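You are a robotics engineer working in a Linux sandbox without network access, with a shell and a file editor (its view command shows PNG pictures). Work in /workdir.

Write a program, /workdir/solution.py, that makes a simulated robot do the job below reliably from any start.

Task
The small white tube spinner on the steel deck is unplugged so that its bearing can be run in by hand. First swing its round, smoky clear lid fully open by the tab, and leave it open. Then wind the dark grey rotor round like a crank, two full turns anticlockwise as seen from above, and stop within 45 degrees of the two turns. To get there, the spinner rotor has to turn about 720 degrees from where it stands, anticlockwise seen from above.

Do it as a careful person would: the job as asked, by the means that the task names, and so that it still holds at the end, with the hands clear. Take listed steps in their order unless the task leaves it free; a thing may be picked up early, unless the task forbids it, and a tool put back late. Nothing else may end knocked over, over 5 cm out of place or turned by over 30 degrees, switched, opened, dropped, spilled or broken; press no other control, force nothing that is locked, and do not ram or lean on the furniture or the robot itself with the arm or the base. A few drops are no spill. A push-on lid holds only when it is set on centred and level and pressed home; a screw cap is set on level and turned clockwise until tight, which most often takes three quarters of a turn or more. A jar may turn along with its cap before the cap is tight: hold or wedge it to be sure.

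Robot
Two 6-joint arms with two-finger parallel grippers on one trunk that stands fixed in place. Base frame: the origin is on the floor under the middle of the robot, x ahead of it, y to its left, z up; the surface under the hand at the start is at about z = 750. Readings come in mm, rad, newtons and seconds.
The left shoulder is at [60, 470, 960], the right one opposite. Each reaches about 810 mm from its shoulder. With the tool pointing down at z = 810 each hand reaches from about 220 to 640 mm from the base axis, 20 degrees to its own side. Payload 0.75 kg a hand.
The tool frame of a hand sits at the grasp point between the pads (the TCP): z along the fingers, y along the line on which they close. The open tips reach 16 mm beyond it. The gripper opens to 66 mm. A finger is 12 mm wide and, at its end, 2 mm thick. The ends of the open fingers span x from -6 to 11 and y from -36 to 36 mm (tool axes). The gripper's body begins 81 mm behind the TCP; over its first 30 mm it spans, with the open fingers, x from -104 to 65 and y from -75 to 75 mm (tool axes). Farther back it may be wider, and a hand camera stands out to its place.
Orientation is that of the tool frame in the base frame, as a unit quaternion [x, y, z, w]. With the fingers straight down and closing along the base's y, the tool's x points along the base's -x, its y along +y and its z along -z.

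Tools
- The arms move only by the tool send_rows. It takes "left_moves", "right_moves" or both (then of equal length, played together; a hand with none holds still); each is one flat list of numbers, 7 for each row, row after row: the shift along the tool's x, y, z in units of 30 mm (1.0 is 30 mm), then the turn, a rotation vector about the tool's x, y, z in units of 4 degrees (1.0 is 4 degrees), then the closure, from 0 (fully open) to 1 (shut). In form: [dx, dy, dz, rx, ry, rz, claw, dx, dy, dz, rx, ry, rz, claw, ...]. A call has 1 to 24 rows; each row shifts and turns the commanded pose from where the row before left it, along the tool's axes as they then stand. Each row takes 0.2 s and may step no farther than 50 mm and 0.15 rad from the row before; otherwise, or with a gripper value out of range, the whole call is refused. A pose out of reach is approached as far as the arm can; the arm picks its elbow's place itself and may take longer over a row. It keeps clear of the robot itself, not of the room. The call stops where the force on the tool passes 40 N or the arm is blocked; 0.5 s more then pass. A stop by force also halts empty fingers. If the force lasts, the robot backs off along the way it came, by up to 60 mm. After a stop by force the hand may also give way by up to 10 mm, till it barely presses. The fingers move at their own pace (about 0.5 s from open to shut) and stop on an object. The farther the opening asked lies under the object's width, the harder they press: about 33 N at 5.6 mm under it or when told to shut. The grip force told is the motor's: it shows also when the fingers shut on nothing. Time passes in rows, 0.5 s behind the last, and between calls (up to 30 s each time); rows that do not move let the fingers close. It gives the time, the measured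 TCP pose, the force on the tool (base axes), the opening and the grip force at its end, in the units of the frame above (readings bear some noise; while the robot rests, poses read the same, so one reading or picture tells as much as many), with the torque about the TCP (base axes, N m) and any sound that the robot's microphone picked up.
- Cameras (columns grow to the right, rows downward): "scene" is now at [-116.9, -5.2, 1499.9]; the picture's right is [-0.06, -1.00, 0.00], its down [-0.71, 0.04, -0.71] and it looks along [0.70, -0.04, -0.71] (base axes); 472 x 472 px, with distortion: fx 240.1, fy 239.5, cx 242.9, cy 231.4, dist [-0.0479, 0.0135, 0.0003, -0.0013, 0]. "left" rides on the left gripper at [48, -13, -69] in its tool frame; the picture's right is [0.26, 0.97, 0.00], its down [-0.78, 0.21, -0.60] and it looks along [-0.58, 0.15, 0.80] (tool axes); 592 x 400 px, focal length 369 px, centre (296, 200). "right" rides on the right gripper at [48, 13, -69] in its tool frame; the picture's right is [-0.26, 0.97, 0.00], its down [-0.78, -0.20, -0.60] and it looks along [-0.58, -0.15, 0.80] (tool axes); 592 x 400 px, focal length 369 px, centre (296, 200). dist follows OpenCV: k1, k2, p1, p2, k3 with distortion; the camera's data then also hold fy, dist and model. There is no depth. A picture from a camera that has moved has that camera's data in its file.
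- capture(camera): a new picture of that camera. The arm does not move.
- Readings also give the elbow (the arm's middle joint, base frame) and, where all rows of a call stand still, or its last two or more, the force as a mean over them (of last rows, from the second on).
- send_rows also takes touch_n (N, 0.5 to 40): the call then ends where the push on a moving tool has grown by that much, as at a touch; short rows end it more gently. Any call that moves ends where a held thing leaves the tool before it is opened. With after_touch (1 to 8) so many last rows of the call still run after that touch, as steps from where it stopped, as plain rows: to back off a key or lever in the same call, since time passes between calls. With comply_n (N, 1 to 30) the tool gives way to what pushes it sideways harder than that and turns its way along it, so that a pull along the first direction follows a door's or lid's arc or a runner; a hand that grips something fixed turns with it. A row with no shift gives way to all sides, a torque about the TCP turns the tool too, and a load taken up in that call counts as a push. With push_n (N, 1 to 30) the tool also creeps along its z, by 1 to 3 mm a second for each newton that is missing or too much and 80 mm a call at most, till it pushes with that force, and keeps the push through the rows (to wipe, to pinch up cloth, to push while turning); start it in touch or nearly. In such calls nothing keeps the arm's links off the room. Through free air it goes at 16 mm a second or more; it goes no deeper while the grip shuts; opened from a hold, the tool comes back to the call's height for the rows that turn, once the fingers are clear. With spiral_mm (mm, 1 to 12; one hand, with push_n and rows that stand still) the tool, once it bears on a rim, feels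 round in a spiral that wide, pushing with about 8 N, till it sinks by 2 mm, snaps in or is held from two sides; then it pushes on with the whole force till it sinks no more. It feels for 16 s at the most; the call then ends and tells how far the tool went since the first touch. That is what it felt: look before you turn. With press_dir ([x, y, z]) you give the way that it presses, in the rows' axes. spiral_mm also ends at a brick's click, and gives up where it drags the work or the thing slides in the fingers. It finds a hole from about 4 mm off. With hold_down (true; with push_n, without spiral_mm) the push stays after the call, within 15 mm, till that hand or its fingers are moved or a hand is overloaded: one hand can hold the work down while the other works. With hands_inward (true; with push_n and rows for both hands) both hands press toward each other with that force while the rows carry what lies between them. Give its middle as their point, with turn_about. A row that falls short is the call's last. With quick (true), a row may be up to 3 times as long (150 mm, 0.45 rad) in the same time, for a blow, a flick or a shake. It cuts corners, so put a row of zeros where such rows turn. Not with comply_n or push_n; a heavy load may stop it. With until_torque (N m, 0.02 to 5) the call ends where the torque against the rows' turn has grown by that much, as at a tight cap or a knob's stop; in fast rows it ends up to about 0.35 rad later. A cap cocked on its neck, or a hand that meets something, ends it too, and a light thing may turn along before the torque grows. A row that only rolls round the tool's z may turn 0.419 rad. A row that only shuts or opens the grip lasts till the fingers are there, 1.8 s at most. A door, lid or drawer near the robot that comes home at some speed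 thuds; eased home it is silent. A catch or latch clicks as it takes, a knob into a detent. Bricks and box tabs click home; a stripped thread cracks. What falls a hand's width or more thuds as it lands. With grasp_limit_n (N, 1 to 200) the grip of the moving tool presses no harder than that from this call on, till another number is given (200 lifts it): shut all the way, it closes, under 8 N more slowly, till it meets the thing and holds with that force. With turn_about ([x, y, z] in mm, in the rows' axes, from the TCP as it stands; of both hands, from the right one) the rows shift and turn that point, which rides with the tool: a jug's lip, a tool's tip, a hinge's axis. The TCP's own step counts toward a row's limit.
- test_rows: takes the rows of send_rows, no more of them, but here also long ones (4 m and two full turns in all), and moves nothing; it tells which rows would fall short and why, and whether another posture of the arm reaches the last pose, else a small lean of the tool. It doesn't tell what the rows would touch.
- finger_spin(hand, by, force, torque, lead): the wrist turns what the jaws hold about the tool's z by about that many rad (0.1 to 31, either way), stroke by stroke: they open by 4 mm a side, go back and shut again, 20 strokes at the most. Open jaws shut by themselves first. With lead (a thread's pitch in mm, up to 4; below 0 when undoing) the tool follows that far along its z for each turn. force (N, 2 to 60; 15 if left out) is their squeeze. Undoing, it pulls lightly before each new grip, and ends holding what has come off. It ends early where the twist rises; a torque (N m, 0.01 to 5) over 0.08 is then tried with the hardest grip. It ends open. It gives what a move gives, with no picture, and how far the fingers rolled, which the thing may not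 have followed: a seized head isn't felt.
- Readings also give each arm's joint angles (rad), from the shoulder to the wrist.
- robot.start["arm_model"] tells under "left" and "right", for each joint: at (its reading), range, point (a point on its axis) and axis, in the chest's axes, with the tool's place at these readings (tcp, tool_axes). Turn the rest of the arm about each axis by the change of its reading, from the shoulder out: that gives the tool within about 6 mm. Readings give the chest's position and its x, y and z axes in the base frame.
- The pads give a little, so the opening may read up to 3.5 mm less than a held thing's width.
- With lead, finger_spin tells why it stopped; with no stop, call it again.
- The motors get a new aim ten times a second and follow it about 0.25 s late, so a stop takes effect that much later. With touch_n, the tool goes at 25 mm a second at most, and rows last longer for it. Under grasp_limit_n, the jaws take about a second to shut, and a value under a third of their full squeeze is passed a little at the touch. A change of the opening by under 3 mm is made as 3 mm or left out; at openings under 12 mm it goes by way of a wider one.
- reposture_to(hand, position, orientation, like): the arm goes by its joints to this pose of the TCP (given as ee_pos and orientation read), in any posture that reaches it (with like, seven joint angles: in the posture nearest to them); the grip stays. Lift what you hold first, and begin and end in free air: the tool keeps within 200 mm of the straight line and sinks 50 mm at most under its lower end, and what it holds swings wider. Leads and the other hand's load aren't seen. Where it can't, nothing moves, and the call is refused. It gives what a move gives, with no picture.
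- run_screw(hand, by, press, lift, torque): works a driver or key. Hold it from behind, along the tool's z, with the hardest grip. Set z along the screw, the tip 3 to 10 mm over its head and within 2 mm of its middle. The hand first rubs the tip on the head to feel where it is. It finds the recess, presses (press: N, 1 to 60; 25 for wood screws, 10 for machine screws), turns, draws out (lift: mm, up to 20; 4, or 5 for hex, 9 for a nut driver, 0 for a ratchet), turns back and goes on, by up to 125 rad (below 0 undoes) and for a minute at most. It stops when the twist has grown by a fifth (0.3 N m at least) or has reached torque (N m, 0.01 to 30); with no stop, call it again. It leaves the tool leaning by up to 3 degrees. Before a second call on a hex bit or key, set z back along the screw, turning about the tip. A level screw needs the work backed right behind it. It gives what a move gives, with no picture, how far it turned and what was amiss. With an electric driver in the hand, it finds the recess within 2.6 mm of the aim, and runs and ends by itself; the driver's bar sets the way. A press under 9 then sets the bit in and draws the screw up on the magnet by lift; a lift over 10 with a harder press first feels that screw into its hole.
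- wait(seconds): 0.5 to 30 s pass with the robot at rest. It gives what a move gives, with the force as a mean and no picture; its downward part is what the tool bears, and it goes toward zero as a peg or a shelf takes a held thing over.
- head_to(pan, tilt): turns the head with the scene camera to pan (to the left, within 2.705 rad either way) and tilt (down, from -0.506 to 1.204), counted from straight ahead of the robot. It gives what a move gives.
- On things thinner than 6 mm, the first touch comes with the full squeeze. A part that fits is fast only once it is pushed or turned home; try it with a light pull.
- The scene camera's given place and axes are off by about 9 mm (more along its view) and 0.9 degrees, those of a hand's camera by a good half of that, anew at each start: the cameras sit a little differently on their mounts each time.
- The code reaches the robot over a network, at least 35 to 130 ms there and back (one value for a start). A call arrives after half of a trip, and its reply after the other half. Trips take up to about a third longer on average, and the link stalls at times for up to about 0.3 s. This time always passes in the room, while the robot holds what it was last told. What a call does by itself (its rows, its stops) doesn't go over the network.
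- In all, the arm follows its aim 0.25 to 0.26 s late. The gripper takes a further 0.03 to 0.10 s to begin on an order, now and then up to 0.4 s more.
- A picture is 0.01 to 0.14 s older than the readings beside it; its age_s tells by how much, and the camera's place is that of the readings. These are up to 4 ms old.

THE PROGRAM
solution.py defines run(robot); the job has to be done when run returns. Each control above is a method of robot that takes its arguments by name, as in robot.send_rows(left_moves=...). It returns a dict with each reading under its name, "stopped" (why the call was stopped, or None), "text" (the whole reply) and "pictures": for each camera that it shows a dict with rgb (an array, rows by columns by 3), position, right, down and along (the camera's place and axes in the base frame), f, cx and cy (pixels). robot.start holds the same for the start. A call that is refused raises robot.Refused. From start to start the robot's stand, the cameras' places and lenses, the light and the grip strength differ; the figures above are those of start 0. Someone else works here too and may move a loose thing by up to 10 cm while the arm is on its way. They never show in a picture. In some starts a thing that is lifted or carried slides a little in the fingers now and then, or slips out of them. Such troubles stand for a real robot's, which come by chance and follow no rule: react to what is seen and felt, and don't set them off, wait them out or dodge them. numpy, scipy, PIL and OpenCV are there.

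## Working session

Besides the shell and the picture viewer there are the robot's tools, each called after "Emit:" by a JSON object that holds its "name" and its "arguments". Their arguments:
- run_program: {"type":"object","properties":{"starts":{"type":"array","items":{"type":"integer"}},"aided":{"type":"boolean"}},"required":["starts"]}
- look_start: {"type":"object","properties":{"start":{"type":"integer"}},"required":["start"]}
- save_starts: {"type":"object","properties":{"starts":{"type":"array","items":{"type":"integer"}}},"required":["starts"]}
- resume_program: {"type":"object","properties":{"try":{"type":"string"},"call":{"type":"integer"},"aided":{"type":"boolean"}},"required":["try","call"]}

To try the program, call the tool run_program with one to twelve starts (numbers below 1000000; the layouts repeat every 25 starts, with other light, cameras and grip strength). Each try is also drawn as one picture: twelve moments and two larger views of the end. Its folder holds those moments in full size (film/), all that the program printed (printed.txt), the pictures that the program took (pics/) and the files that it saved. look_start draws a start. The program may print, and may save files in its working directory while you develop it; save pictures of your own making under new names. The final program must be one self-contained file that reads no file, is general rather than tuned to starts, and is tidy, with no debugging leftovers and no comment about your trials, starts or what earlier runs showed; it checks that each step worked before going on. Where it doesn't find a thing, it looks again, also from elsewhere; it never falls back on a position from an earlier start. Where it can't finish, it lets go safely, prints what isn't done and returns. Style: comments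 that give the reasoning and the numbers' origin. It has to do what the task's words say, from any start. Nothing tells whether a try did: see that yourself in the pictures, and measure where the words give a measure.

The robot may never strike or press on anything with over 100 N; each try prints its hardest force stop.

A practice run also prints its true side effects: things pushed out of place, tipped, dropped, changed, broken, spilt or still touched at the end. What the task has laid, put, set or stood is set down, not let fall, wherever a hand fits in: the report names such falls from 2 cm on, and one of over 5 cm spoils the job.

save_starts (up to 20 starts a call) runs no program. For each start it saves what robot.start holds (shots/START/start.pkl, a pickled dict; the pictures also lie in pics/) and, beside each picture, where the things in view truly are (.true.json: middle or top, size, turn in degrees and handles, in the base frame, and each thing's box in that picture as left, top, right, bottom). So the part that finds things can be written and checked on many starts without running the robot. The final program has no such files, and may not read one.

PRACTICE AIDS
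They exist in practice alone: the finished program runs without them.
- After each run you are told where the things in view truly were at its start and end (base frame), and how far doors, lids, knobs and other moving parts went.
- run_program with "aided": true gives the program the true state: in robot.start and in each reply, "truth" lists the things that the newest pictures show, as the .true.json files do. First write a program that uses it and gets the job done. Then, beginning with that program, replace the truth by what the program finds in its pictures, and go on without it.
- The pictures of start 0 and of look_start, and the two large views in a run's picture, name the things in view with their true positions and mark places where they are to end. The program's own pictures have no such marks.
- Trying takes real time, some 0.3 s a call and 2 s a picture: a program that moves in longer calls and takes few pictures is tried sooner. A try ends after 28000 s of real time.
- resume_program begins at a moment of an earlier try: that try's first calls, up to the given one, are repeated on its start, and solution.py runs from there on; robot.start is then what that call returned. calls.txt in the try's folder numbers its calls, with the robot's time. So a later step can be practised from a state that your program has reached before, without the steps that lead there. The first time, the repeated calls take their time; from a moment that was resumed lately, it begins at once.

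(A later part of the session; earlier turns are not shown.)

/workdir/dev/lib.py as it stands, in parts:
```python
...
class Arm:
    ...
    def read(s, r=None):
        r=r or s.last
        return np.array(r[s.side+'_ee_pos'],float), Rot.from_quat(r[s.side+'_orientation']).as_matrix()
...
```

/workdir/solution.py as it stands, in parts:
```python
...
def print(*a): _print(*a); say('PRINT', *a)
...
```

```bash
cd /workdir; wc -l dev/main.py solution.py; awk 'length>120' dev/main.py | head; python3 -m py_compile dev/main.py && echo ok; sed -n 1,330p dev/main.py
```

```text
  787 dev/main.py
  856 solution.py
 1643 total
ok
"""Swing the tube spinner's lid open by its tab, then crank its rotor two turns anticlockwise.

The spinner is found by laying the outlines of its parts on the edges in a picture: roughly with the head's camera,
then closely with the camera of the hand that is to act, which cancels most of that arm's reading error. One hand
pinches the tab and leads it round the hinge. Then one hand sets its shut fingers between two of the rotor's tube
holders and walks them round, while the other hand's camera counts how far the rotor has truly turned.

Lengths are in mm and angles in degrees, joint angles in rad. Poses are 4 x 4 matrices. The spinner's frame lies
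where the rotor's axis meets the top of the housing, with z up and y from the tab to the hinge.
"""
from collections import namedtuple

import cv2
import numpy as np
from numpy.linalg import inv, norm
from scipy.ndimage import map_coordinates
from scipy.spatial.transform import Rotation

X, Y, Z = np.eye(3)


class Trouble(Exception):
    """A step did not work out."""


# ------------------------------------------------------------------------------------------------------------ poses

def shift(point):
    pose = np.eye(4)
    pose[:3, 3] = point
    return pose


def turn(axis, degrees, about=(0, 0, 0)):
    pose = np.eye(4)
    pose[:3, :3] = Rotation.from_rotvec(np.radians(degrees) * np.asarray(axis)).as_matrix()
    return shift(about) @ pose @ shift(-np.asarray(about))


def pointing(point, z, x):
    """The pose at a point with its z as given and its x as near to the given way as can be."""
    z = np.asarray(z) / norm(z)
    y = np.cross(z, x) / norm(np.cross(z, x))
    pose = shift(point)
    pose[:3, :3] = np.c_[np.cross(y, z), y, z]
    return pose


def moved(pose, points):
    return np.asarray(points) @ pose[:3, :3].T + pose[:3, 3]


def rotvec(pose):
    return Rotation.from_matrix(pose[:3, :3]).as_rotvec()


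def levelled(pose):
    """The pose without its tilt."""
    return shift(pose[:3, 3]) @ turn(Z, np.degrees(rotvec(pose)[2]))


def nudge(step):
    """The pose of a shift (mm) and a rotation vector (degrees)."""
    pose = shift(step[:3])
    pose[:3, :3] = Rotation.from_rotvec(np.radians(step[3:6])).as_matrix()
    return pose


def between(start, end, mm, degrees):
    """Poses along the straight way from start to end, no farther apart than given."""
    step = inv(start) @ end
    step = np.r_[step[:3, 3], np.degrees(rotvec(step))]
    count = int(max(norm(step[:3]) / mm, norm(step[3:]) / degrees)) + 1
    return [start @ nudge(step * k / count) for k in range(1, count + 1)]


def heading(degrees):
    return np.array([np.cos(np.radians(degrees)), np.sin(np.radians(degrees)), 0])


def bearing_of(point):
    return np.degrees(np.arctan2(point[1], point[0]))


def grid(*axes):
    """All combinations of the values, one in each row."""
    return np.stack(np.meshgrid(*axes), -1).reshape(-1, len(axes)).astype(float)


def span(limit, step):
    return np.arange(-limit, limit + step / 2, step)


# ----------------------------------------------------------------------------------------------------------- shapes
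# The spinner's and the fingers' sizes are measured from camera pictures of them, to about a millimetre.

HINGE = np.array([0, 68, 4.0])          # a point on the hinge's axis, which runs along x
LID_OPEN = 105                          # the hinge's stop
LID_RADIUS = 65
TOP_HEIGHT = 750 + 62                   # the deck's given height, and the housing's
HOLDER_CIRCLE, HOLDER_TOP = 33, 42      # four tube holders stand on the rotor, a quarter turn apart
FINGER_TIP = np.array([3.4, 0, 16])     # the middle of the shut fingers' end, in the tool frame
OPEN_GAP = 66

# A part is a convex solid. Its group tells what it moves with, its look how it stands out from what is behind it.
BODY, LID, ROTOR = range(3)
DARK, BRIGHT, GREEN = range(3)
Part = namedtuple('Part', 'name points look group hidden_by', defaults=(DARK, BODY, ()))


def rings(centre, *profile, count=24):
    """Points of a round solid, from its (radius, height) profile."""
    circle = np.array([heading(a) for a in np.arange(count) * 360 / count])
    return np.concatenate([centre + radius * circle + height * Z for radius, height in profile])


def lid_swing(angle):
    return turn(-X, angle, HINGE)


def spinner_parts(lid, rotor):
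    """The parts with clear outlines. The white housing's rounded edges fade into the deck, so it is left out."""
    bare = lid > 60  # from here on the lid no longer dims the rotor
    solid = ('rotor',) if bare else ('lid',)
    # Of the smoky wall it is the inner face that shows as an edge, 2 mm inside LID_RADIUS.
    shell = rings(0, (63.4, 1), (62.8, 67.1), (61.4, 69.1), (59.5, 71.3), (36, 75.7), (1, 76.8), count=48)
    tab = grid((-15.4, 15.4), (-81.6, -63.1), (56.5, 62.6))
    parts = [
        Part('display', grid((-52.6, 8.9), (-106.9, -89), (0.3,)), GREEN, BODY, solid + ('tab', 'button')),
        Part('button', rings((40, -98, 0), (9, 3.1), (9, 9), (8, 10)), GREEN, BODY, solid + ('tab',)),
        Part('hinge', grid((-24.8, 24.8), (65.8, 73.2), (0, 8.5)), DARK, BODY, ('rotor', 'lid')),
        Part('lid', moved(lid_swing(lid), shell), DARK, LID, ('tab', 'hinge', 'rotor')),
        Part('tab', moved(lid_swing(lid), tab), DARK, LID)]
    if bare:
        parts += [Part('rotor', rings(0, (46.7, 2.9), (46.7, 7.6), count=48), DARK, BODY, ('rotor',)),
                  Part('hub', rings(0, (9, 31.7)), BRIGHT)]
        for quarter in range(4):
            foot = HOLDER_CIRCLE * heading(rotor + 90 * quarter)
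            parts += [Part('rotor', rings(foot, (10.1, 7.6), (10.1, HOLDER_TOP)), DARK, ROTOR, ('rotor',)),
                      Part('hole', rings(foot, (7.2, HOLDER_TOP)), DARK, ROTOR)]
    return parts


def finger_ends(gap):
    """The last 40 mm of both fingers, in the tool frame."""
    g = gap / 2
    end = np.r_[grid((-1.5, 8.3), (g - 0.4, g + 1.6), (16,)), grid((-15.4, 16.6), (g + 3.3, g + 18.3), (-24,))]
    return [end, end * (1, -1, 1)]


def finger_roots(gap):
    """The rest of the fingers as far as the hand's own camera sees them, drawn a little large."""
    g = gap / 2
    root = np.r_[grid((-15.4, 16.6), (g, g + 18.3), (-22,)), grid((-24, 22), (g + 5, g + 29), (-48,))]
    return [root, root * (1, -1, 1)]


def hand_solids(gap):
    """A hand as the other hand sees it: fingers, body, bracket (both from the gripper's data) and camera."""
    g = gap / 2
    finger = np.r_[finger_ends(gap)[0], grid((-28, 26), (g, g + 42), (-81,))]
    return [finger, finger * (1, -1, 1), grid((-35, 35), (-75, 75), (-81, -200)),
            grid((-104, 65), (-25, 25), (-81, -130)), grid((33, 68), (-28, 28), (-55, -90))]


# ----------------------------------------------------------------------------------------------------------- seeing
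# Poses here are in the camera's frame. Screens are convex solids in that frame that hide what lies behind them.

Edges = namedtuple('Edges', 'points pixels normals look group')
# found: the outline points of each group that lie on an edge; support: their share of all that should show.
Fit = namedtuple('Fit', 'pose lid rotor found support')


class View:
    """A picture, made ready for laying outlines on it."""

    def __init__(self, picture):
        rgb, self.f = picture['rgb'], picture['f']
        self.centre = np.array([picture['cx'], picture['cy']]) - 0.5
        if picture.get('dist') is not None:
            # The head's picture is straightened, and doubled in size since the spinner is small in it.
            lens = np.array([[self.f, 0, self.centre[0]], [0, picture['fy'], self.centre[1]], [0, 0, 1]])
            self.f, self.centre = 2 * self.f, 2 * self.centre
            ideal = np.array([[self.f, 0, self.centre[0]], [0, self.f, self.centre[1]], [0, 0, 1]])
            maps = cv2.initUndistortRectifyMap(lens, np.asarray(picture['dist'], float), None, ideal,
                                               (2 * rgb.shape[1], 2 * rgb.shape[0]), cv2.CV_32FC1)
            rgb = cv2.remap(rgb, *maps, cv2.INTER_CUBIC, borderMode=cv2.BORDER_REPLICATE)
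        self.size = np.array(rgb.shape[1::-1])
        self.pose = pointing(picture['position'], picture['along'], picture['right'])
        smooth = cv2.GaussianBlur(rgb.astype(np.float32), (0, 0), 0.8)
        grey = smooth @ np.float32([0.45, 0.4, 0.15])  # little blue, so that the bluish lid comes out dark
        # One layer for each look; it rises on the way out of such a part. Slopes are taken as a share of the
        # local brightness, so the light doesn't matter; the 25 keeps the grain in dark places from counting.
        self.layers = np.stack([grey, -grey, smooth @ np.float32([2.6, -2, 0])])
        self.level = cv2.GaussianBlur(grey, (0, 0), 3) + 25
        blurred = [cv2.GaussianBlur(layer, (0, 0), 2.5) for layer in self.layers]
        self.slopes = np.stack([np.dstack(np.gradient(b)[::-1]) / self.level[..., None] for b in blurred])

    def pixels(self, points):
        return points[..., :2] / np.maximum(points[..., 2:], 5) * self.f + self.centre

    def hull(self, points):
        """Outline of a convex solid: its corners' indices, and each side's length, outward normal and offset."""
        pixels = self.pixels(points)
        corners = cv2.convexHull(pixels.astype(np.float32), returnPoints=False)[:, 0]
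        sides = np.roll(pixels[corners], -1, 0) - pixels[corners]
        lengths = norm(sides, axis=1) + 1e-9
        normals = np.c_[sides[:, 1], -sides[:, 0]] / lengths[:, None]
        return corners, lengths, normals, (normals * pixels[corners]).sum(1)

    def edges(self, parts, pose, screens):
        """Points some 4 px apart on those outlines of the parts that nothing hides."""
        def outside(hull, pixels, margin):
            return (pixels @ hull[2].T - hull[3]).max(1) > margin

        hulls = [self.hull(moved(pose, part.points)) for part in parts]
        screens = [self.hull(screen) for screen in screens]
        pieces = []
        for part, (corners, lengths, normals, _) in zip(parts, hulls):
            count = int(np.clip(lengths.sum() / 4, 16, 250))
            along = (np.arange(count) + 0.5) * lengths.sum() / count
            side = np.searchsorted(np.cumsum(lengths), along)
            share = (np.cumsum(lengths)[side] - along) / lengths[side]
            ends = part.points[corners]
            points = ends[side] * share[:, None] + np.roll(ends, -1, 0)[side] * (1 - share[:, None])
            pixels = self.pixels(moved(pose, points))
            shown = ((pixels > 3) & (pixels < self.size - 4)).all(1)
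            for other, hull in zip(parts, hulls):
                if other is not part and other.name in part.hidden_by:
                    shown &= outside(hull, pixels, 2)
            for screen in screens:
                shown &= outside(screen, pixels, 4)
            pieces.append([a[shown] for a in (points, pixels, normals[side], np.full(count, part.look),
                                              np.full(count, part.group))])
        return Edges(*map(np.concatenate, zip(*pieces)))

    def search(self, parts, pose, screens, shifts):
        """Try the shifts; give the score and the pose at which the outlines lie best on edges."""
        edges = self.edges(parts, pose, screens)
        if len(edges.points) < 30:
            return 0, pose
        edges = Edges(*(a[::len(a) // 160 + 1] for a in edges))
        pixels = np.rint(self.pixels(np.float32(moved(pose, edges.points)) + np.float32(shifts)[:, None]))
        column, row = np.moveaxis(np.clip(pixels, 0, self.size - 1).astype(int), -1, 0)
        slope = (self.slopes[edges.look, row, column] * edges.normals).sum(-1)
        # From 3 % a pixel on, all edges count about the same: a few hard ones can't outvote a whole soft outline.
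        scores = (np.tanh(slope / 0.03) * ((pixels >= 0) & (pixels < self.size)).all(-1)).mean(1)
        return scores.max(), shift(shifts[scores.argmax()]) @ pose

    def nearest_edges(self, edges, sigma):
        """For each outline point: the offset of the edges within about sigma px, its weight, and if one is there."""
        steps = span(np.ceil(2.5 * sigma) + 2, 1)
        column, row = np.moveaxis(edges.pixels[:, None] + edges.normals[:, None] * steps[:, None], -1, 0)
        layer = np.broadcast_to(edges.look[:, None], row.shape)
        profile = map_coordinates(self.layers, [layer, row, column], order=1, mode='nearest')
        slope = (profile[:, 2:] - profile[:, :-2]) / 2
        before, here, after = slope[:, :-2], slope[:, 1:-1], slope[:, 2:]
        peak = (here > before) & (here >= after) & (here > 0)
        offset = steps[2:-2] + np.clip((before - after) / np.minimum(before - 2 * here + after, -1e-6) / 2, -0.5, 0.5)
        contrast = here / map_coordinates(self.level, [row, column], order=1, mode='nearest')[:, 2:-2]
        # A slope of 4 % a pixel stands clear of the grain; it gets half the full weight.
        weight = peak * contrast ** 2 / (contrast ** 2 + 0.04 ** 2) * np.exp(-(offset / sigma) ** 2 / 2)
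        total = weight.sum(1)
        return (weight * offset).sum(1) / (total + 1e-9), total / (total + 0.3), weight.max(1) > 0.35

    def refine(self, shape, pose, lid, rotor, screens, doubt, sigmas):
        """Pull the outlines onto the edges by least squares, looking less far for them in each round.

        doubt tells how far off the given state may be: in shift (3), turn (3), lid angle and rotor angle.
        """
        gone, stiffness = np.zeros(8), 1 / np.square(doubt)
        for sigma in sigmas:
            edges = self.edges(shape(lid, rotor), pose, screens)
            if len(edges.points) < 30:
                return Fit(pose, lid, rotor, np.zeros(3), 0)
            offset, weight, found = self.nearest_edges(edges, sigma)
            seen = moved(pose, edges.points)
            # pull: the pixels that a point moves along its normal for each mm along the shape's axes.
            pull = np.c_[edges.normals, -(edges.normals * seen[:, :2]).sum(1) / seen[:, 2]] * self.f / seen[:, 2:]
            pull = pull @ pose[:3, :3]
            twist = np.radians(np.cross(edges.points, pull))
            about_hinge = np.radians(np.cross(edges.points - HINGE, pull)) @ -X
            jacobian = np.c_[pull, twist, about_hinge * (edges.group == LID), twist @ Z * (edges.group == ROTOR)]
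            weighted = jacobian.T * weight / (2 * sigma ** 2)
            step = np.linalg.solve(weighted @ jacobian + np.diag(stiffness), weighted @ offset - stiffness * gone)
            gone += step
            pose, lid, rotor = pose @ nudge(step), lid + step[6], rotor + step[7]
        return Fit(pose, lid, rotor, np.bincount(edges.group[found], minlength=3), found.mean())


def best_fit(fits):
    return max(fits, key=lambda fit: fit.support)


def find_on_deck(view, lid, rotor):
    """Find the spinner wherever the hands could work on it, with its side to the robot within 40 degrees."""
    parts, camera = spinner_parts(lid, rotor), inv(view.pose)
    # The outlines are drawn anew for each 140 mm tile of the deck, and shifted about within it.
    shifts = grid(span(72, 4), span(72, 4), (0,)) @ camera[:3, :3].T
    tries = [view.search(parts, camera @ shift((x, y, TOP_HEIGHT)) @ turn(Z, yaw), [], shifts)
             for x, y, yaw in grid((330, 470, 610), span(280, 140), span(40, 10))]
    tries.sort(key=lambda t: -t[0])
    doubt = (20, 20, 2, 0.5, 0.5, 10, 2, 10)  # it stands level on the deck
    return best_fit(view.refine(spinner_parts, pose, lid, rotor, [], doubt, (4, 3, 2, 1.5, 1.5))
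                    for _, pose in tries[:5])


def find_near(view, pose, screens, reach, lids, rotor, lid_doubt):
    """Find the spinner within reach mm of a pose, with its lid near one of the given angles.

    The rotor looks the same after each quarter turn: of its angles, the one nearest to the given one is told.
    """
    shifts = grid(span(reach, 2), span(reach, 2), span(reach, 8))
    tries = [(*view.search(spinner_parts(lid, rotor), pose, screens, shifts), lid) for lid in lids]
    _, pose, lid = max(tries, key=lambda t: t[0])
    shifts = grid(span(4, 2), span(4, 2), (0,))
    tries = [(*view.search(spinner_parts(lid, a), pose, screens, shifts), a)
             for a in rotor + np.array(sorted(span(45, 5), key=abs))]
    _, pose, rotor = max(tries, key=lambda t: t[0])
    doubt = (20, 20, 20, 4, 4, 4, lid_doubt if lid > 5 else 0.5, 10)
    fit = view.refine(spinner_parts, pose, lid, rotor, screens, doubt, (8, 6, 5, 4, 3, 3, 2, 2, 1.5, 1, 1))
    # The clear lid has double edges that a fit can catch on, so it is shaken in depth and roll and settled again.
    return best_fit(view.refine(spinner_parts, shift(depth * Z) @ turn(Z, roll) @ fit.pose, fit.lid, fit.rotor,
                                screens, doubt, (4, 3, 2, 2, 1.5, 1, 1))
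                    for depth, roll in grid(span(6, 6), span(1.5, 1.5)))


# ----------------------------------------------------------------------------------------------------------- moving

WRIST = 200  # how far the wrist's centre lies behind the TCP, from the arm's model
```

```bash
cd /workdir; sed -n 330,790p dev/main.py
```

```text
WRIST = 200  # how far the wrist's centre lies behind the TCP, from the arm's model
REACH = 577  # from shoulder to wrist; the robot allows 587, the rest is kept for corrections


class Arm:
    """One arm. Its moves are planned by its joints, so that their friction can be allowed for."""

    JOINTS = [0, 1, 3, 4, 5, 6]  # of the seven readings, the third is no joint on this arm

    def __init__(self, robot, side):
        self.robot, self.side = robot, side
        start, model = robot.start, robot.start['arm_model'][side]
        chest = pointing(start['chest position'], start['chest axes'][2], start['chest axes'][0])
        self.zero, self.limits = (np.array(model[key], float)[self.JOINTS] for key in ('at', 'range'))
        self.axes = np.array(model['axis'], float)[self.JOINTS] @ chest[:3, :3].T
        self.axes /= norm(self.axes, axis=1, keepdims=True)
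        self.points = moved(chest, model['point'])[self.JOINTS]
        self.home = chest @ pointing(model['tcp'], model['tool_axes'][2], model['tool_axes'][0])
        self.shoulder = self.points[1]
        self.take(start)
        self.aim, self.closure = self.tool, 0.0
        # A joint comes to rest short of its aim, so it is aimed beyond by its lead: the first row when it turns
        # down, the second when up. These are usual shortfalls in the joint readings; free moves correct them.
        self.lead = np.array([[-4, -28, -9, -6, -8, -4], [4, 10, 10, 3, 4, 6]]) / 1000
        self.way = np.ones(6, int)
        # The camera's pose on the tool, as given and as found against the fingers.
        self.given_mount, self.mount = inv(self.tool) @ View(start['pictures'][side]).pose, None
        # The spinner's frame in this arm's readings, and the tool's true tilt against its reading.
        self.frame, self.skew = np.eye(4), np.eye(4)

    def take(self, reply):
        self.q = np.array(reply[self.side + '_joint angles'], float)[self.JOINTS]
        self.gap = reply[self.side + '_finger_gap']
        self.torque = norm(reply[self.side + '_torque'])
        self.tool = shift(reply[self.side + '_ee_pos'])
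        self.tool[:3, :3] = Rotation.from_quat(reply[self.side + '_orientation']).as_matrix()

    def goal(self, pose):
        """What the tool has to read to stand at a pose in the spinner's frame."""
        return self.frame @ pose @ inv(self.skew)

    def place(self):
        """The tool's pose in the spinner's frame."""
        return inv(self.frame) @ self.tool @ self.skew

    def forward(self, q):
        """The tool's pose at these joint angles, and its Jacobian, with turns counted as mm at the wrist."""
        pose, axes, points = np.eye(4), [], []
        for axis, point, angle in zip(self.axes, self.points, np.degrees(q - self.zero)):
            axes.append(pose[:3, :3] @ axis)
            points.append(moved(pose, point))
            pose = pose @ turn(axis, angle, point)
        pose = pose @ self.home
        return pose, np.c_[np.cross(axes, pose[:3, 3] - points), WRIST * np.array(axes)].T

    def solve(self, goal, q):
        """Joint angles for a pose, by damped Newton steps from q; None if the arm can't take it."""
        for _ in range(60):
            pose, jacobian = self.forward(q)
            error = np.r_[goal[:3, 3] - pose[:3, 3], WRIST * rotvec(goal @ inv(pose))]
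            if norm(error) < 0.05:
                break
            step = np.linalg.solve(jacobian.T @ jacobian + 10 * np.eye(6), jacobian.T @ error)
            q = q + step / max(1, np.abs(step).max() / 0.4)
            q[:3] = np.clip(q[:3], *self.limits[:3].T)
        else:
            return None
        if q[4] < 0:  # the same pose with the wrist bent as at the start, so that it never has to flip over
            q = np.r_[q[:3], q[3] + np.pi, -q[4], q[5] + np.pi]
        q = (q + np.pi) % (2 * np.pi) - np.pi
        return q if ((q > self.limits[:, 0] + 0.05) & (q < self.limits[:, 1] - 0.05)).all() else None

    def reaches(self, goal):
        return norm(moved(goal, -WRIST * Z) - self.shoulder) < REACH

    def track(self, goals):
        """Joint angles for each of a run of poses."""
        path, q = [], self.q
        for goal in goals:
            q = self.solve(goal, q)
            if q is None:
                raise Trouble(f'the {self.side} arm does not reach there')
            path.append(q)
        return path

    def send(self, aims, **options):
        """Command a run of poses, in rows within the limits of 50 mm, 0.15 rad and 24 a call."""
        rows, last = [], self.aim
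        for aim in aims:
            for pose in between(last, aim, 45, 8):
                step, last = inv(last) @ pose, pose
                rows.append(np.r_[step[:3, 3] / 30, np.degrees(rotvec(step)) / 4, self.closure])
        for first in range(0, len(rows), 24):
            moves = np.ravel(rows[first:first + 24]).tolist()
            reply = self.robot.send_rows(**{self.side + '_moves': moves}, **options)
            self.take(reply)
            if reply['stopped'] or 'out of reach' in reply['text']:
                self.aim = self.tool
                raise Trouble(f'the {self.side} arm stopped: {reply["stopped"] or "out of reach"}')
        self.aim = last

    def follow(self, path, free=True):
        """Move through joint angles. Only in free air is what is left over at the end due to friction alone."""
        aims, last = [], self.q
        for q in path:
            turning = np.abs(q - last) > 0.002  # twice the step of the joint readings
            self.way = np.where(turning, q > last, self.way)
            last = np.where(turning, q, last)
            aims.append(self.forward(q + self.lead[self.way, range(6)])[0])
        self.send(aims)
        if free:
            gains = np.array([0.5, 0.6, 0.4, 0.25, 0.25, 0.25])  # the wrist's shortfall scatters most
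            self.lead[self.way, range(6)] += gains * np.clip(path[-1] - self.q, -0.02, 0.02)

    def slide(self, goal, mm=20, free=True):
        """Move in a straight line, by so many mm a row."""
        self.follow(self.track(between(self.tool, goal, mm, 5)), free)

    def settle(self, goal):
        """Work off the last millimetres."""
        for _ in range(3):
            if norm(goal[:3, 3] - self.tool[:3, 3]) > 2:
                self.follow(self.track([goal]))

    def travel(self, goal):
        """Move evenly in all joints, 0.07 rad a row; for long ways above the things."""
        end = self.track([goal])[0]
        count = int(np.abs(end - self.q).max() / 0.07) + 1
        self.follow(np.linspace(self.q, end, count + 1)[1:])

    def park(self):
        """Rise above the open lid, whose tab stands 150 mm high, and go out of the head camera's way."""
        if self.tool[2, 3] < TOP_HEIGHT + 170:
            self.slide(shift((TOP_HEIGHT + 190 - self.tool[2, 3]) * Z) @ self.tool)
        self.closure = 0.0
        self.travel(pointing((280, 260 * np.sign(self.shoulder[1]), 1070), -Z, -X))

    def grip(self, gap, **options):
        self.closure = 1 - gap / OPEN_GAP
        self.send([self.aim], **options)

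    def view(self):
        return View(self.robot.capture(camera=self.side)['pictures'][self.side])

    def find_mount(self, view):
        """Find how the camera truly sits against the fingers, searching well beyond its told error."""
        parts = [Part('finger', end) for end in finger_ends(self.gap)]
        pose = inv(self.given_mount)
        screens = [moved(pose, root) for root in finger_roots(self.gap)]
        _, pose = view.search(parts, pose, screens, grid(span(16, 1), span(16, 1), span(32, 2)))
        screens = [moved(pose, root) for root in finger_roots(self.gap)]
        doubt = (5, 5, 5, 0.35, 0.35, 0.35, 1, 1)
        fit = view.refine(lambda *_: parts, pose, 0, 0, screens, doubt, (5, 4, 3, 2, 1, 1))
        if fit.support > 0.7:  # the black fingers show nearly all round when the fit is right
            self.mount = inv(fit.pose)


# ------------------------------------------------------------------------------------- where the hands have to be
# All in the spinner's frame; the robot is toward -x.

PINCH_GAP = 30  # leaves 12 mm on either side of the 6 mm tab
# Above and before the spinner's side, from where the hand's camera has the housing and all of the lid's arc in view.
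LID_VIEW = pointing((-140, -50, 145), (0.85, -0.25, -0.4), (0, -1, 0.5))
# The cranking wrist stands toward the robot and away from the lid: the hand's 150 mm wide body then passes the lid
# by 19 mm. Where the arm is too short for that, the wrist stands farther out on a bearing that keeps this room.
CRANK_WRIST = np.array([-60, -35, 0])
WRIST_BEARING = {'left': 180, 'right': 255}
RISE = np.array([-0.45, 0, 1])  # the way out of the rotor; going straight up would stretch the arm farther
HOVER = 150  # lifted by this much, the fingers are above the open lid
# From the first of its bearings a hand sees most of the rotor past the other hand; the others are nearer to reach.
WATCH_BEARINGS = {'left': (145, 130), 'right': (278, 265, 250)}


def tab_grip(slant):
    """The tool on the shut lid's tab: level, from the robot's side, with one finger above and one below.

    The tab juts out by only 16 mm, so the fingers' flank, which widens at 19 degrees, is laid along the lid's wall.
    A slant toward the arm saves reach but leaves less of the tab to hold, so the room to the wall goes from 6 to 2 mm.
    """
    slope, room = np.radians(19 - slant), 5 + slant / 5
    corner = np.array([2, -(LID_RADIUS + room + 2 * np.sin(slope)) / np.cos(slope), 60])
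    return pointing(corner, heading(slant), -Y) @ shift((1.5, 0, -FINGER_TIP[2]))


def crank_pose(wrist, angle, lift=0):
    """The tool with its shut fingers between two holders, leaning from a wrist that stays above one spot.

    So the wrist joints do the circling, and not the shoulder and elbow with their greater friction. The tip goes
    10 mm below the holders' tops, and 5 mm outside their circle, where the tapering fingers have play. The hand
    leans, so the tip is set off and raised a little to keep that play at the height of the tops.
    """
    tip = (HOLDER_CIRCLE + 5) * heading(angle) - wrist / 19 + (HOLDER_TOP - 12 + norm(wrist) / 30) * Z
    along = (tip - wrist) * (1, 1, 0)
    along[2] = -np.sqrt((WRIST + FINGER_TIP[2]) ** 2 - along @ along)
    return pointing(tip + lift * RISE, along, wrist) @ shift(-FINGER_TIP)


def watch_camera(bearing):
    """A camera 320 mm from the rotor, clear of the cranking hand and low enough to see under it."""
    away = np.cos(np.radians(28)) * heading(bearing) + np.sin(np.radians(28)) * Z
    return pointing(30 * Z + 320 * away, -away, np.cross(Z, -away))


# ---------------------------------------------------------------------------------------------------------- the job

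WINDING, WOUND_WITHIN = 720, 15  # a third of what the task allows
LID_ANGLES = list(np.linspace(0, LID_OPEN, 15))
LID_SEEN_OPEN = LID_OPEN - 3  # the cameras tell the lid's angle to about 2 degrees
# How far to search, in mm: after the head camera's rough fix, after a move of the hand, and after a short one.
FAR, NEAR, CLOSE = 56, 32, 16
SETBACKS = 8


class Job:
    def __init__(self, robot):
        self.robot = robot
        self.arms = self.left, self.right = Arm(robot, 'left'), Arm(robot, 'right')
        for arm in self.arms:
            arm.find_mount(View(robot.start['pictures'][arm.side]))
        self.lid, self.lid_is_open = 0.0, False
        self.rotor, self.rotor_start = 0.0, None  # counted on through the turns
        self.done = False

    def to_go(self):
        return WINDING if self.rotor_start is None else WINDING - (self.rotor - self.rotor_start)

    def survey(self):
        """Clear the hands away and find the spinner afresh with the head's camera."""
        for arm in self.arms:
            arm.park()
            if arm.mount is None:
                arm.find_mount(arm.view())
            if arm.mount is None:
                arm.mount = arm.given_mount
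        for pan, tilt in ((0, 0.87), (0.25, 0.75), (-0.25, 0.95)):  # the middle of the deck, then left and right
            self.robot.head_to(pan=pan, tilt=tilt)
            view = View(self.robot.capture(camera='scene')['pictures']['scene'])
            # A right fit has edges under some nine tenths of its outline, chance ones under two thirds at most.
            fit = find_on_deck(view, self.lid, self.rotor)
            if fit.support < 0.8:
                fit = best_fit([fit] + [find_on_deck(view, lid, self.rotor) for lid in LID_ANGLES[::2]])
            if fit.support > 0.7:
                for arm in self.arms:
                    arm.frame, arm.skew = levelled(view.pose @ fit.pose), np.eye(4)
                self.lid = max(fit.lid, 0)
                return
        raise Trouble('the spinner is not to be seen')

    def look(self, arm, reach, lids=None, other=None):
        """Place an arm against the spinner by its own camera. With lids, angles to try, measure the lid too."""
        view = arm.view()
        tool = view.pose @ inv(arm.given_mount)
        pose = inv(tool @ arm.skew @ arm.mount) @ arm.frame
        screens = [moved(inv(arm.mount), solid) for solid in finger_ends(arm.gap) + finger_roots(arm.gap)]
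        if other:
            screens += [moved(pose @ other.place(), solid) for solid in hand_solids(other.gap)]
        fit = find_near(view, pose, screens, reach, lids or [self.lid], self.rotor, 5 if lids else 0.5)
        if fit.support < 0.5:  # from close by, a third of the clear lid's outline is too faint to count
            raise Trouble(f'the {arm.side} camera does not find the spinner')
        # The spinner stands level, so any tilt that it seems to have is the tool's own misreading.
        seen = tool @ arm.mount @ fit.pose
        place = inv(seen) @ tool
        arm.skew[:3, :3] = (inv(tool) @ levelled(seen) @ place)[:3, :3]
        arm.frame = tool @ arm.skew @ inv(place)
        if lids:
            self.lid = max(fit.lid, 0)
        return fit

    def plan_swing(self):
        """Choose the arm and grip that take the lid farthest; give them and the angle that they get to.

        A long swing gathers errors and would shove the loose spinner at the stop. So it ends 5 degrees short,
        and a short one, aimed anew, takes the lid to the stop and the hand just beyond.
        """
        stop = LID_OPEN - 5 if self.lid < LID_OPEN - 20 else LID_OPEN + 1.5
        best = None, None, self.lid + 10
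        for arm in self.arms:
            for slant in (5, 0, -5, -10, -15):
                grip, q, end = tab_grip(slant), arm.q, -1
                for angle in np.r_[np.arange(self.lid, stop, 10), stop]:
                    goal = arm.goal(lid_swing(angle) @ grip)
                    last, q = q, arm.solve(goal, q)
                    # A joint that leaps by a radian within 10 degrees of the arc is the wrist spinning round.
                    if q is None or not arm.reaches(goal) or (end >= 0 and np.abs(q - last).max() > 1):
                        break
                    end = angle
                if end == stop:
                    return arm, grip, end
                if end > best[2]:
                    best = arm, grip, end
        if best[0] is None:
            raise Trouble('the tab is out of reach')
        return best

    def open_lid(self):
        """Swing the lid to its stop, changing hands on the way if one does not reach all of the arc."""
        beside = None
        for _ in range(8):  # a look and a swing for each hand and the last short swing, with three to spare
            arm, grip, end = self.plan_swing()
            if arm is beside:
                self.swing(arm, grip, end)
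                if end > LID_OPEN and self.lid > LID_SEEN_OPEN:
                    self.lid_is_open = True
                    return
            else:
                if beside:
                    beside.park()
                beside = arm
                arm.travel(arm.goal(LID_VIEW))
                self.look(arm, FAR, LID_ANGLES)
        raise Trouble('the lid does not get to its stop')

    def swing(self, arm, grip, end):
        """Pinch the tab, lead it round the hinge to an angle, let go, and see where the lid has stayed."""
        # The reading's error changes with the posture, so the hand looks again at 100 and 45 mm from the tab.
        clear = -113  # the hand's x at 100 mm, where its fingers are well outside the lid
        if arm.place()[0, 3] < clear - 12:
            arm.slide(arm.goal(shift(20 * Z) @ lid_swing(self.lid) @ grip @ shift(-100 * Z)))
            self.look(arm, NEAR, [self.lid])
        try:
            arm.slide(arm.goal(lid_swing(self.lid) @ grip @ shift(-45 * Z)))
            self.look(arm, CLOSE)
            arm.grip(PINCH_GAP)
            goal = arm.goal(lid_swing(self.lid) @ grip)
            arm.slide(goal, 8)
            arm.settle(goal)
            arm.grip(0, grasp_limit_n=8)  # a light pinch lets the tab shift where the arc is a little off
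            angles = np.linspace(self.lid, end, int(abs(end - self.lid) / 2.5) + 2)[1:]
            for first in range(0, len(angles), 6):
                if not 3 < arm.gap < 12:
                    raise Trouble('the 6 mm tab is not between the fingers')
                part = angles[first:first + 6]
                arm.follow(arm.track([arm.goal(lid_swing(angle) @ grip) for angle in part]), free=False)
                self.lid = min(part[-1], LID_OPEN)
        finally:
            arm.grip(PINCH_GAP)
            arm.slide(arm.tool @ shift((clear - arm.place()[0, 3]) * Z), 12)
            arm.grip(OPEN_GAP)
        self.look(arm, NEAR, [self.lid - 15, self.lid - 7, self.lid])

    def watch(self, eye, lids=None):
        """Bring a hand's camera to where it can follow the rotor, and look."""
        for bearing in WATCH_BEARINGS[eye.side]:
            goal = eye.goal(watch_camera(bearing) @ inv(eye.mount))
            if eye.reaches(goal) and eye.solve(goal, eye.q) is not None:
                eye.travel(goal)
                return self.look(eye, FAR, lids)
        raise Trouble(f'the {eye.side} camera does not get a view of the rotor')

    def inspect(self):
        """Check lid and rotor with the left camera: it has the lid side on, the right one only face on."""
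        fit = self.watch(self.left, [self.lid])
        if self.lid < LID_SEEN_OPEN:
            self.lid_is_open = False
            raise Trouble(f'the lid stands at {self.lid:.0f} degrees')
        self.count(fit)

    def count(self, fit):
        """Take over the rotor's angle from a fit that has seen enough of it."""
        if fit.found[ROTOR] < 20:  # less than the outline of one holder
            raise Trouble('the rotor is not to be seen')
        self.rotor = fit.rotor
        if self.rotor_start is None:
            self.rotor_start = fit.rotor

    def plan_crank(self, arms):
        """Choose the arm that reaches all round the rotor with the least lean, and its wrist's spot."""
        for farther in range(0, 81, 5):
            for arm in arms:
                wrist = CRANK_WRIST + farther * heading(WRIST_BEARING[arm.side])
                poses = [crank_pose(wrist, angle, lift) for angle, lift in grid(range(0, 360, 45), (0, HOVER))]
                if all(arm.reaches(arm.goal(pose)) for pose in poses):
                    return arm, wrist
        raise Trouble('the rotor is out of reach')

    def wind_rotor(self):
        """Crank what is left of the two turns, and check the result with the fingers out of the rotor."""
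        self.inspect()
        if abs(self.to_go()) > WOUND_WITHIN:
            self.count(self.watch(self.right))
            arm, wrist = self.plan_crank(self.arms)
            eye = self.right if arm is self.left else self.left
            arm.travel(arm.goal(crank_pose(wrist, bearing_of(wrist), HOVER)))
            self.look(arm, NEAR)
            _, wrist = self.plan_crank([arm])  # again, by the readings in this posture
            self.crank(arm, eye, wrist)
            arm.park()
            self.inspect()
        if abs(self.to_go()) > WOUND_WITHIN:
            raise Trouble('the rotor has moved on the way out')
        self.done = True

    def crank(self, arm, eye, wrist):
        """Walk the shut fingers round between two holders till the other hand's camera has counted the turns."""
        def circle(start, end, lift=0):
            angles = np.linspace(start, end, int(abs(end - start) / 5.5) + 2)[1:]  # 4 mm a row at most
            return arm.track([arm.goal(crank_pose(wrist, angle, lift)) for angle in angles])

        # The fingers go into the middle of the gap under the wrist, where the hand stands most upright.
        angle = bearing_of(wrist) + (self.rotor - bearing_of(wrist)) % 90 - 45
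        try:
            # A round in the air teaches the joints' leads and places the arm from the near side and both flanks;
            # from the far side the rotor is out of the picture.
            arm.slide(arm.goal(crank_pose(wrist, angle, 60)))
            centres = []
            for gone in range(45, 361, 45):
                arm.follow(circle(angle + gone - 45, angle + gone, 60))
                if gone in (90, 270, 360):
                    self.look(arm, CLOSE)
                    centres.append(arm.frame[:3, 3])
            arm.frame[:3, 3] = np.mean(centres, 0)
            arm.grip(0)
            arm.slide(arm.goal(crank_pose(wrist, angle, 20)), 8)
            arm.slide(arm.goal(crank_pose(wrist, angle)), 4, free=False)
            stand, offset = eye.frame[:3, 3], self.rotor - angle
            while abs(self.to_go()) > 4:
                # The camera reads the rotor after each 30 degrees, against a guess of half that. Whether the
                # rotor has followed or not, the guess is far nearer than the 45 that would cost a quarter turn.
                step = np.clip(self.to_go(), -30, 30) / 2
                for _ in range(2):
                    arm.follow(circle(angle, angle + step), free=False)
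                    angle += step
                    self.rotor += step / 2
                    if arm.torque > 1:  # N m; twice what the joints' friction shows
                        raise Trouble('the fingers are wedged in the rotor')
                fit = self.look(eye, CLOSE, other=arm)
                if abs(fit.rotor - angle - offset) > 45:
                    raise Trouble('the fingers have slipped over a tube holder')
                self.count(fit)
                if norm((eye.frame[:3, 3] - stand)[:2]) > 6:  # more than the fingers' play
                    raise Trouble('the spinner has shifted')
        finally:
            arm.slide(shift((HOLDER_TOP + HOVER - arm.place()[2, 3]) * RISE) @ arm.tool, 10)


def run(robot):
    job, setbacks = Job(robot), 0
    # Each step backs its hand off when it fails; the next try starts from a new look at the deck.
    while not job.done and setbacks < SETBACKS:
        try:
            job.survey()
            if job.lid_is_open:
                job.wind_rotor()
            else:
                job.open_lid()
        except (Trouble, robot.Refused) as trouble:
            setbacks += 1
            print(f'Backing off: {trouble}.')
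    for arm in job.arms:
        try:
            arm.park()
        except (Trouble, robot.Refused) as trouble:
            print(f'The {arm.side} hand is not parked: {trouble}.')
    if job.done:
        print(f'Done: the lid is fully open and the rotor is wound by {WINDING - job.to_go():.0f} degrees.')
    else:
        lid = '' if job.lid_is_open else 'the lid is not fully open and '
        print(f'Not done: {lid}the rotor has {job.to_go():.0f} degrees to go.')
```

```bash
cd /workdir; cp dev/main.py solution.py; python3 -c "import ast,sys; ast.parse(open('solution.py').read()); print('ok')"; grep -n "truth\|open(" solution.py
```

```text
ok
```

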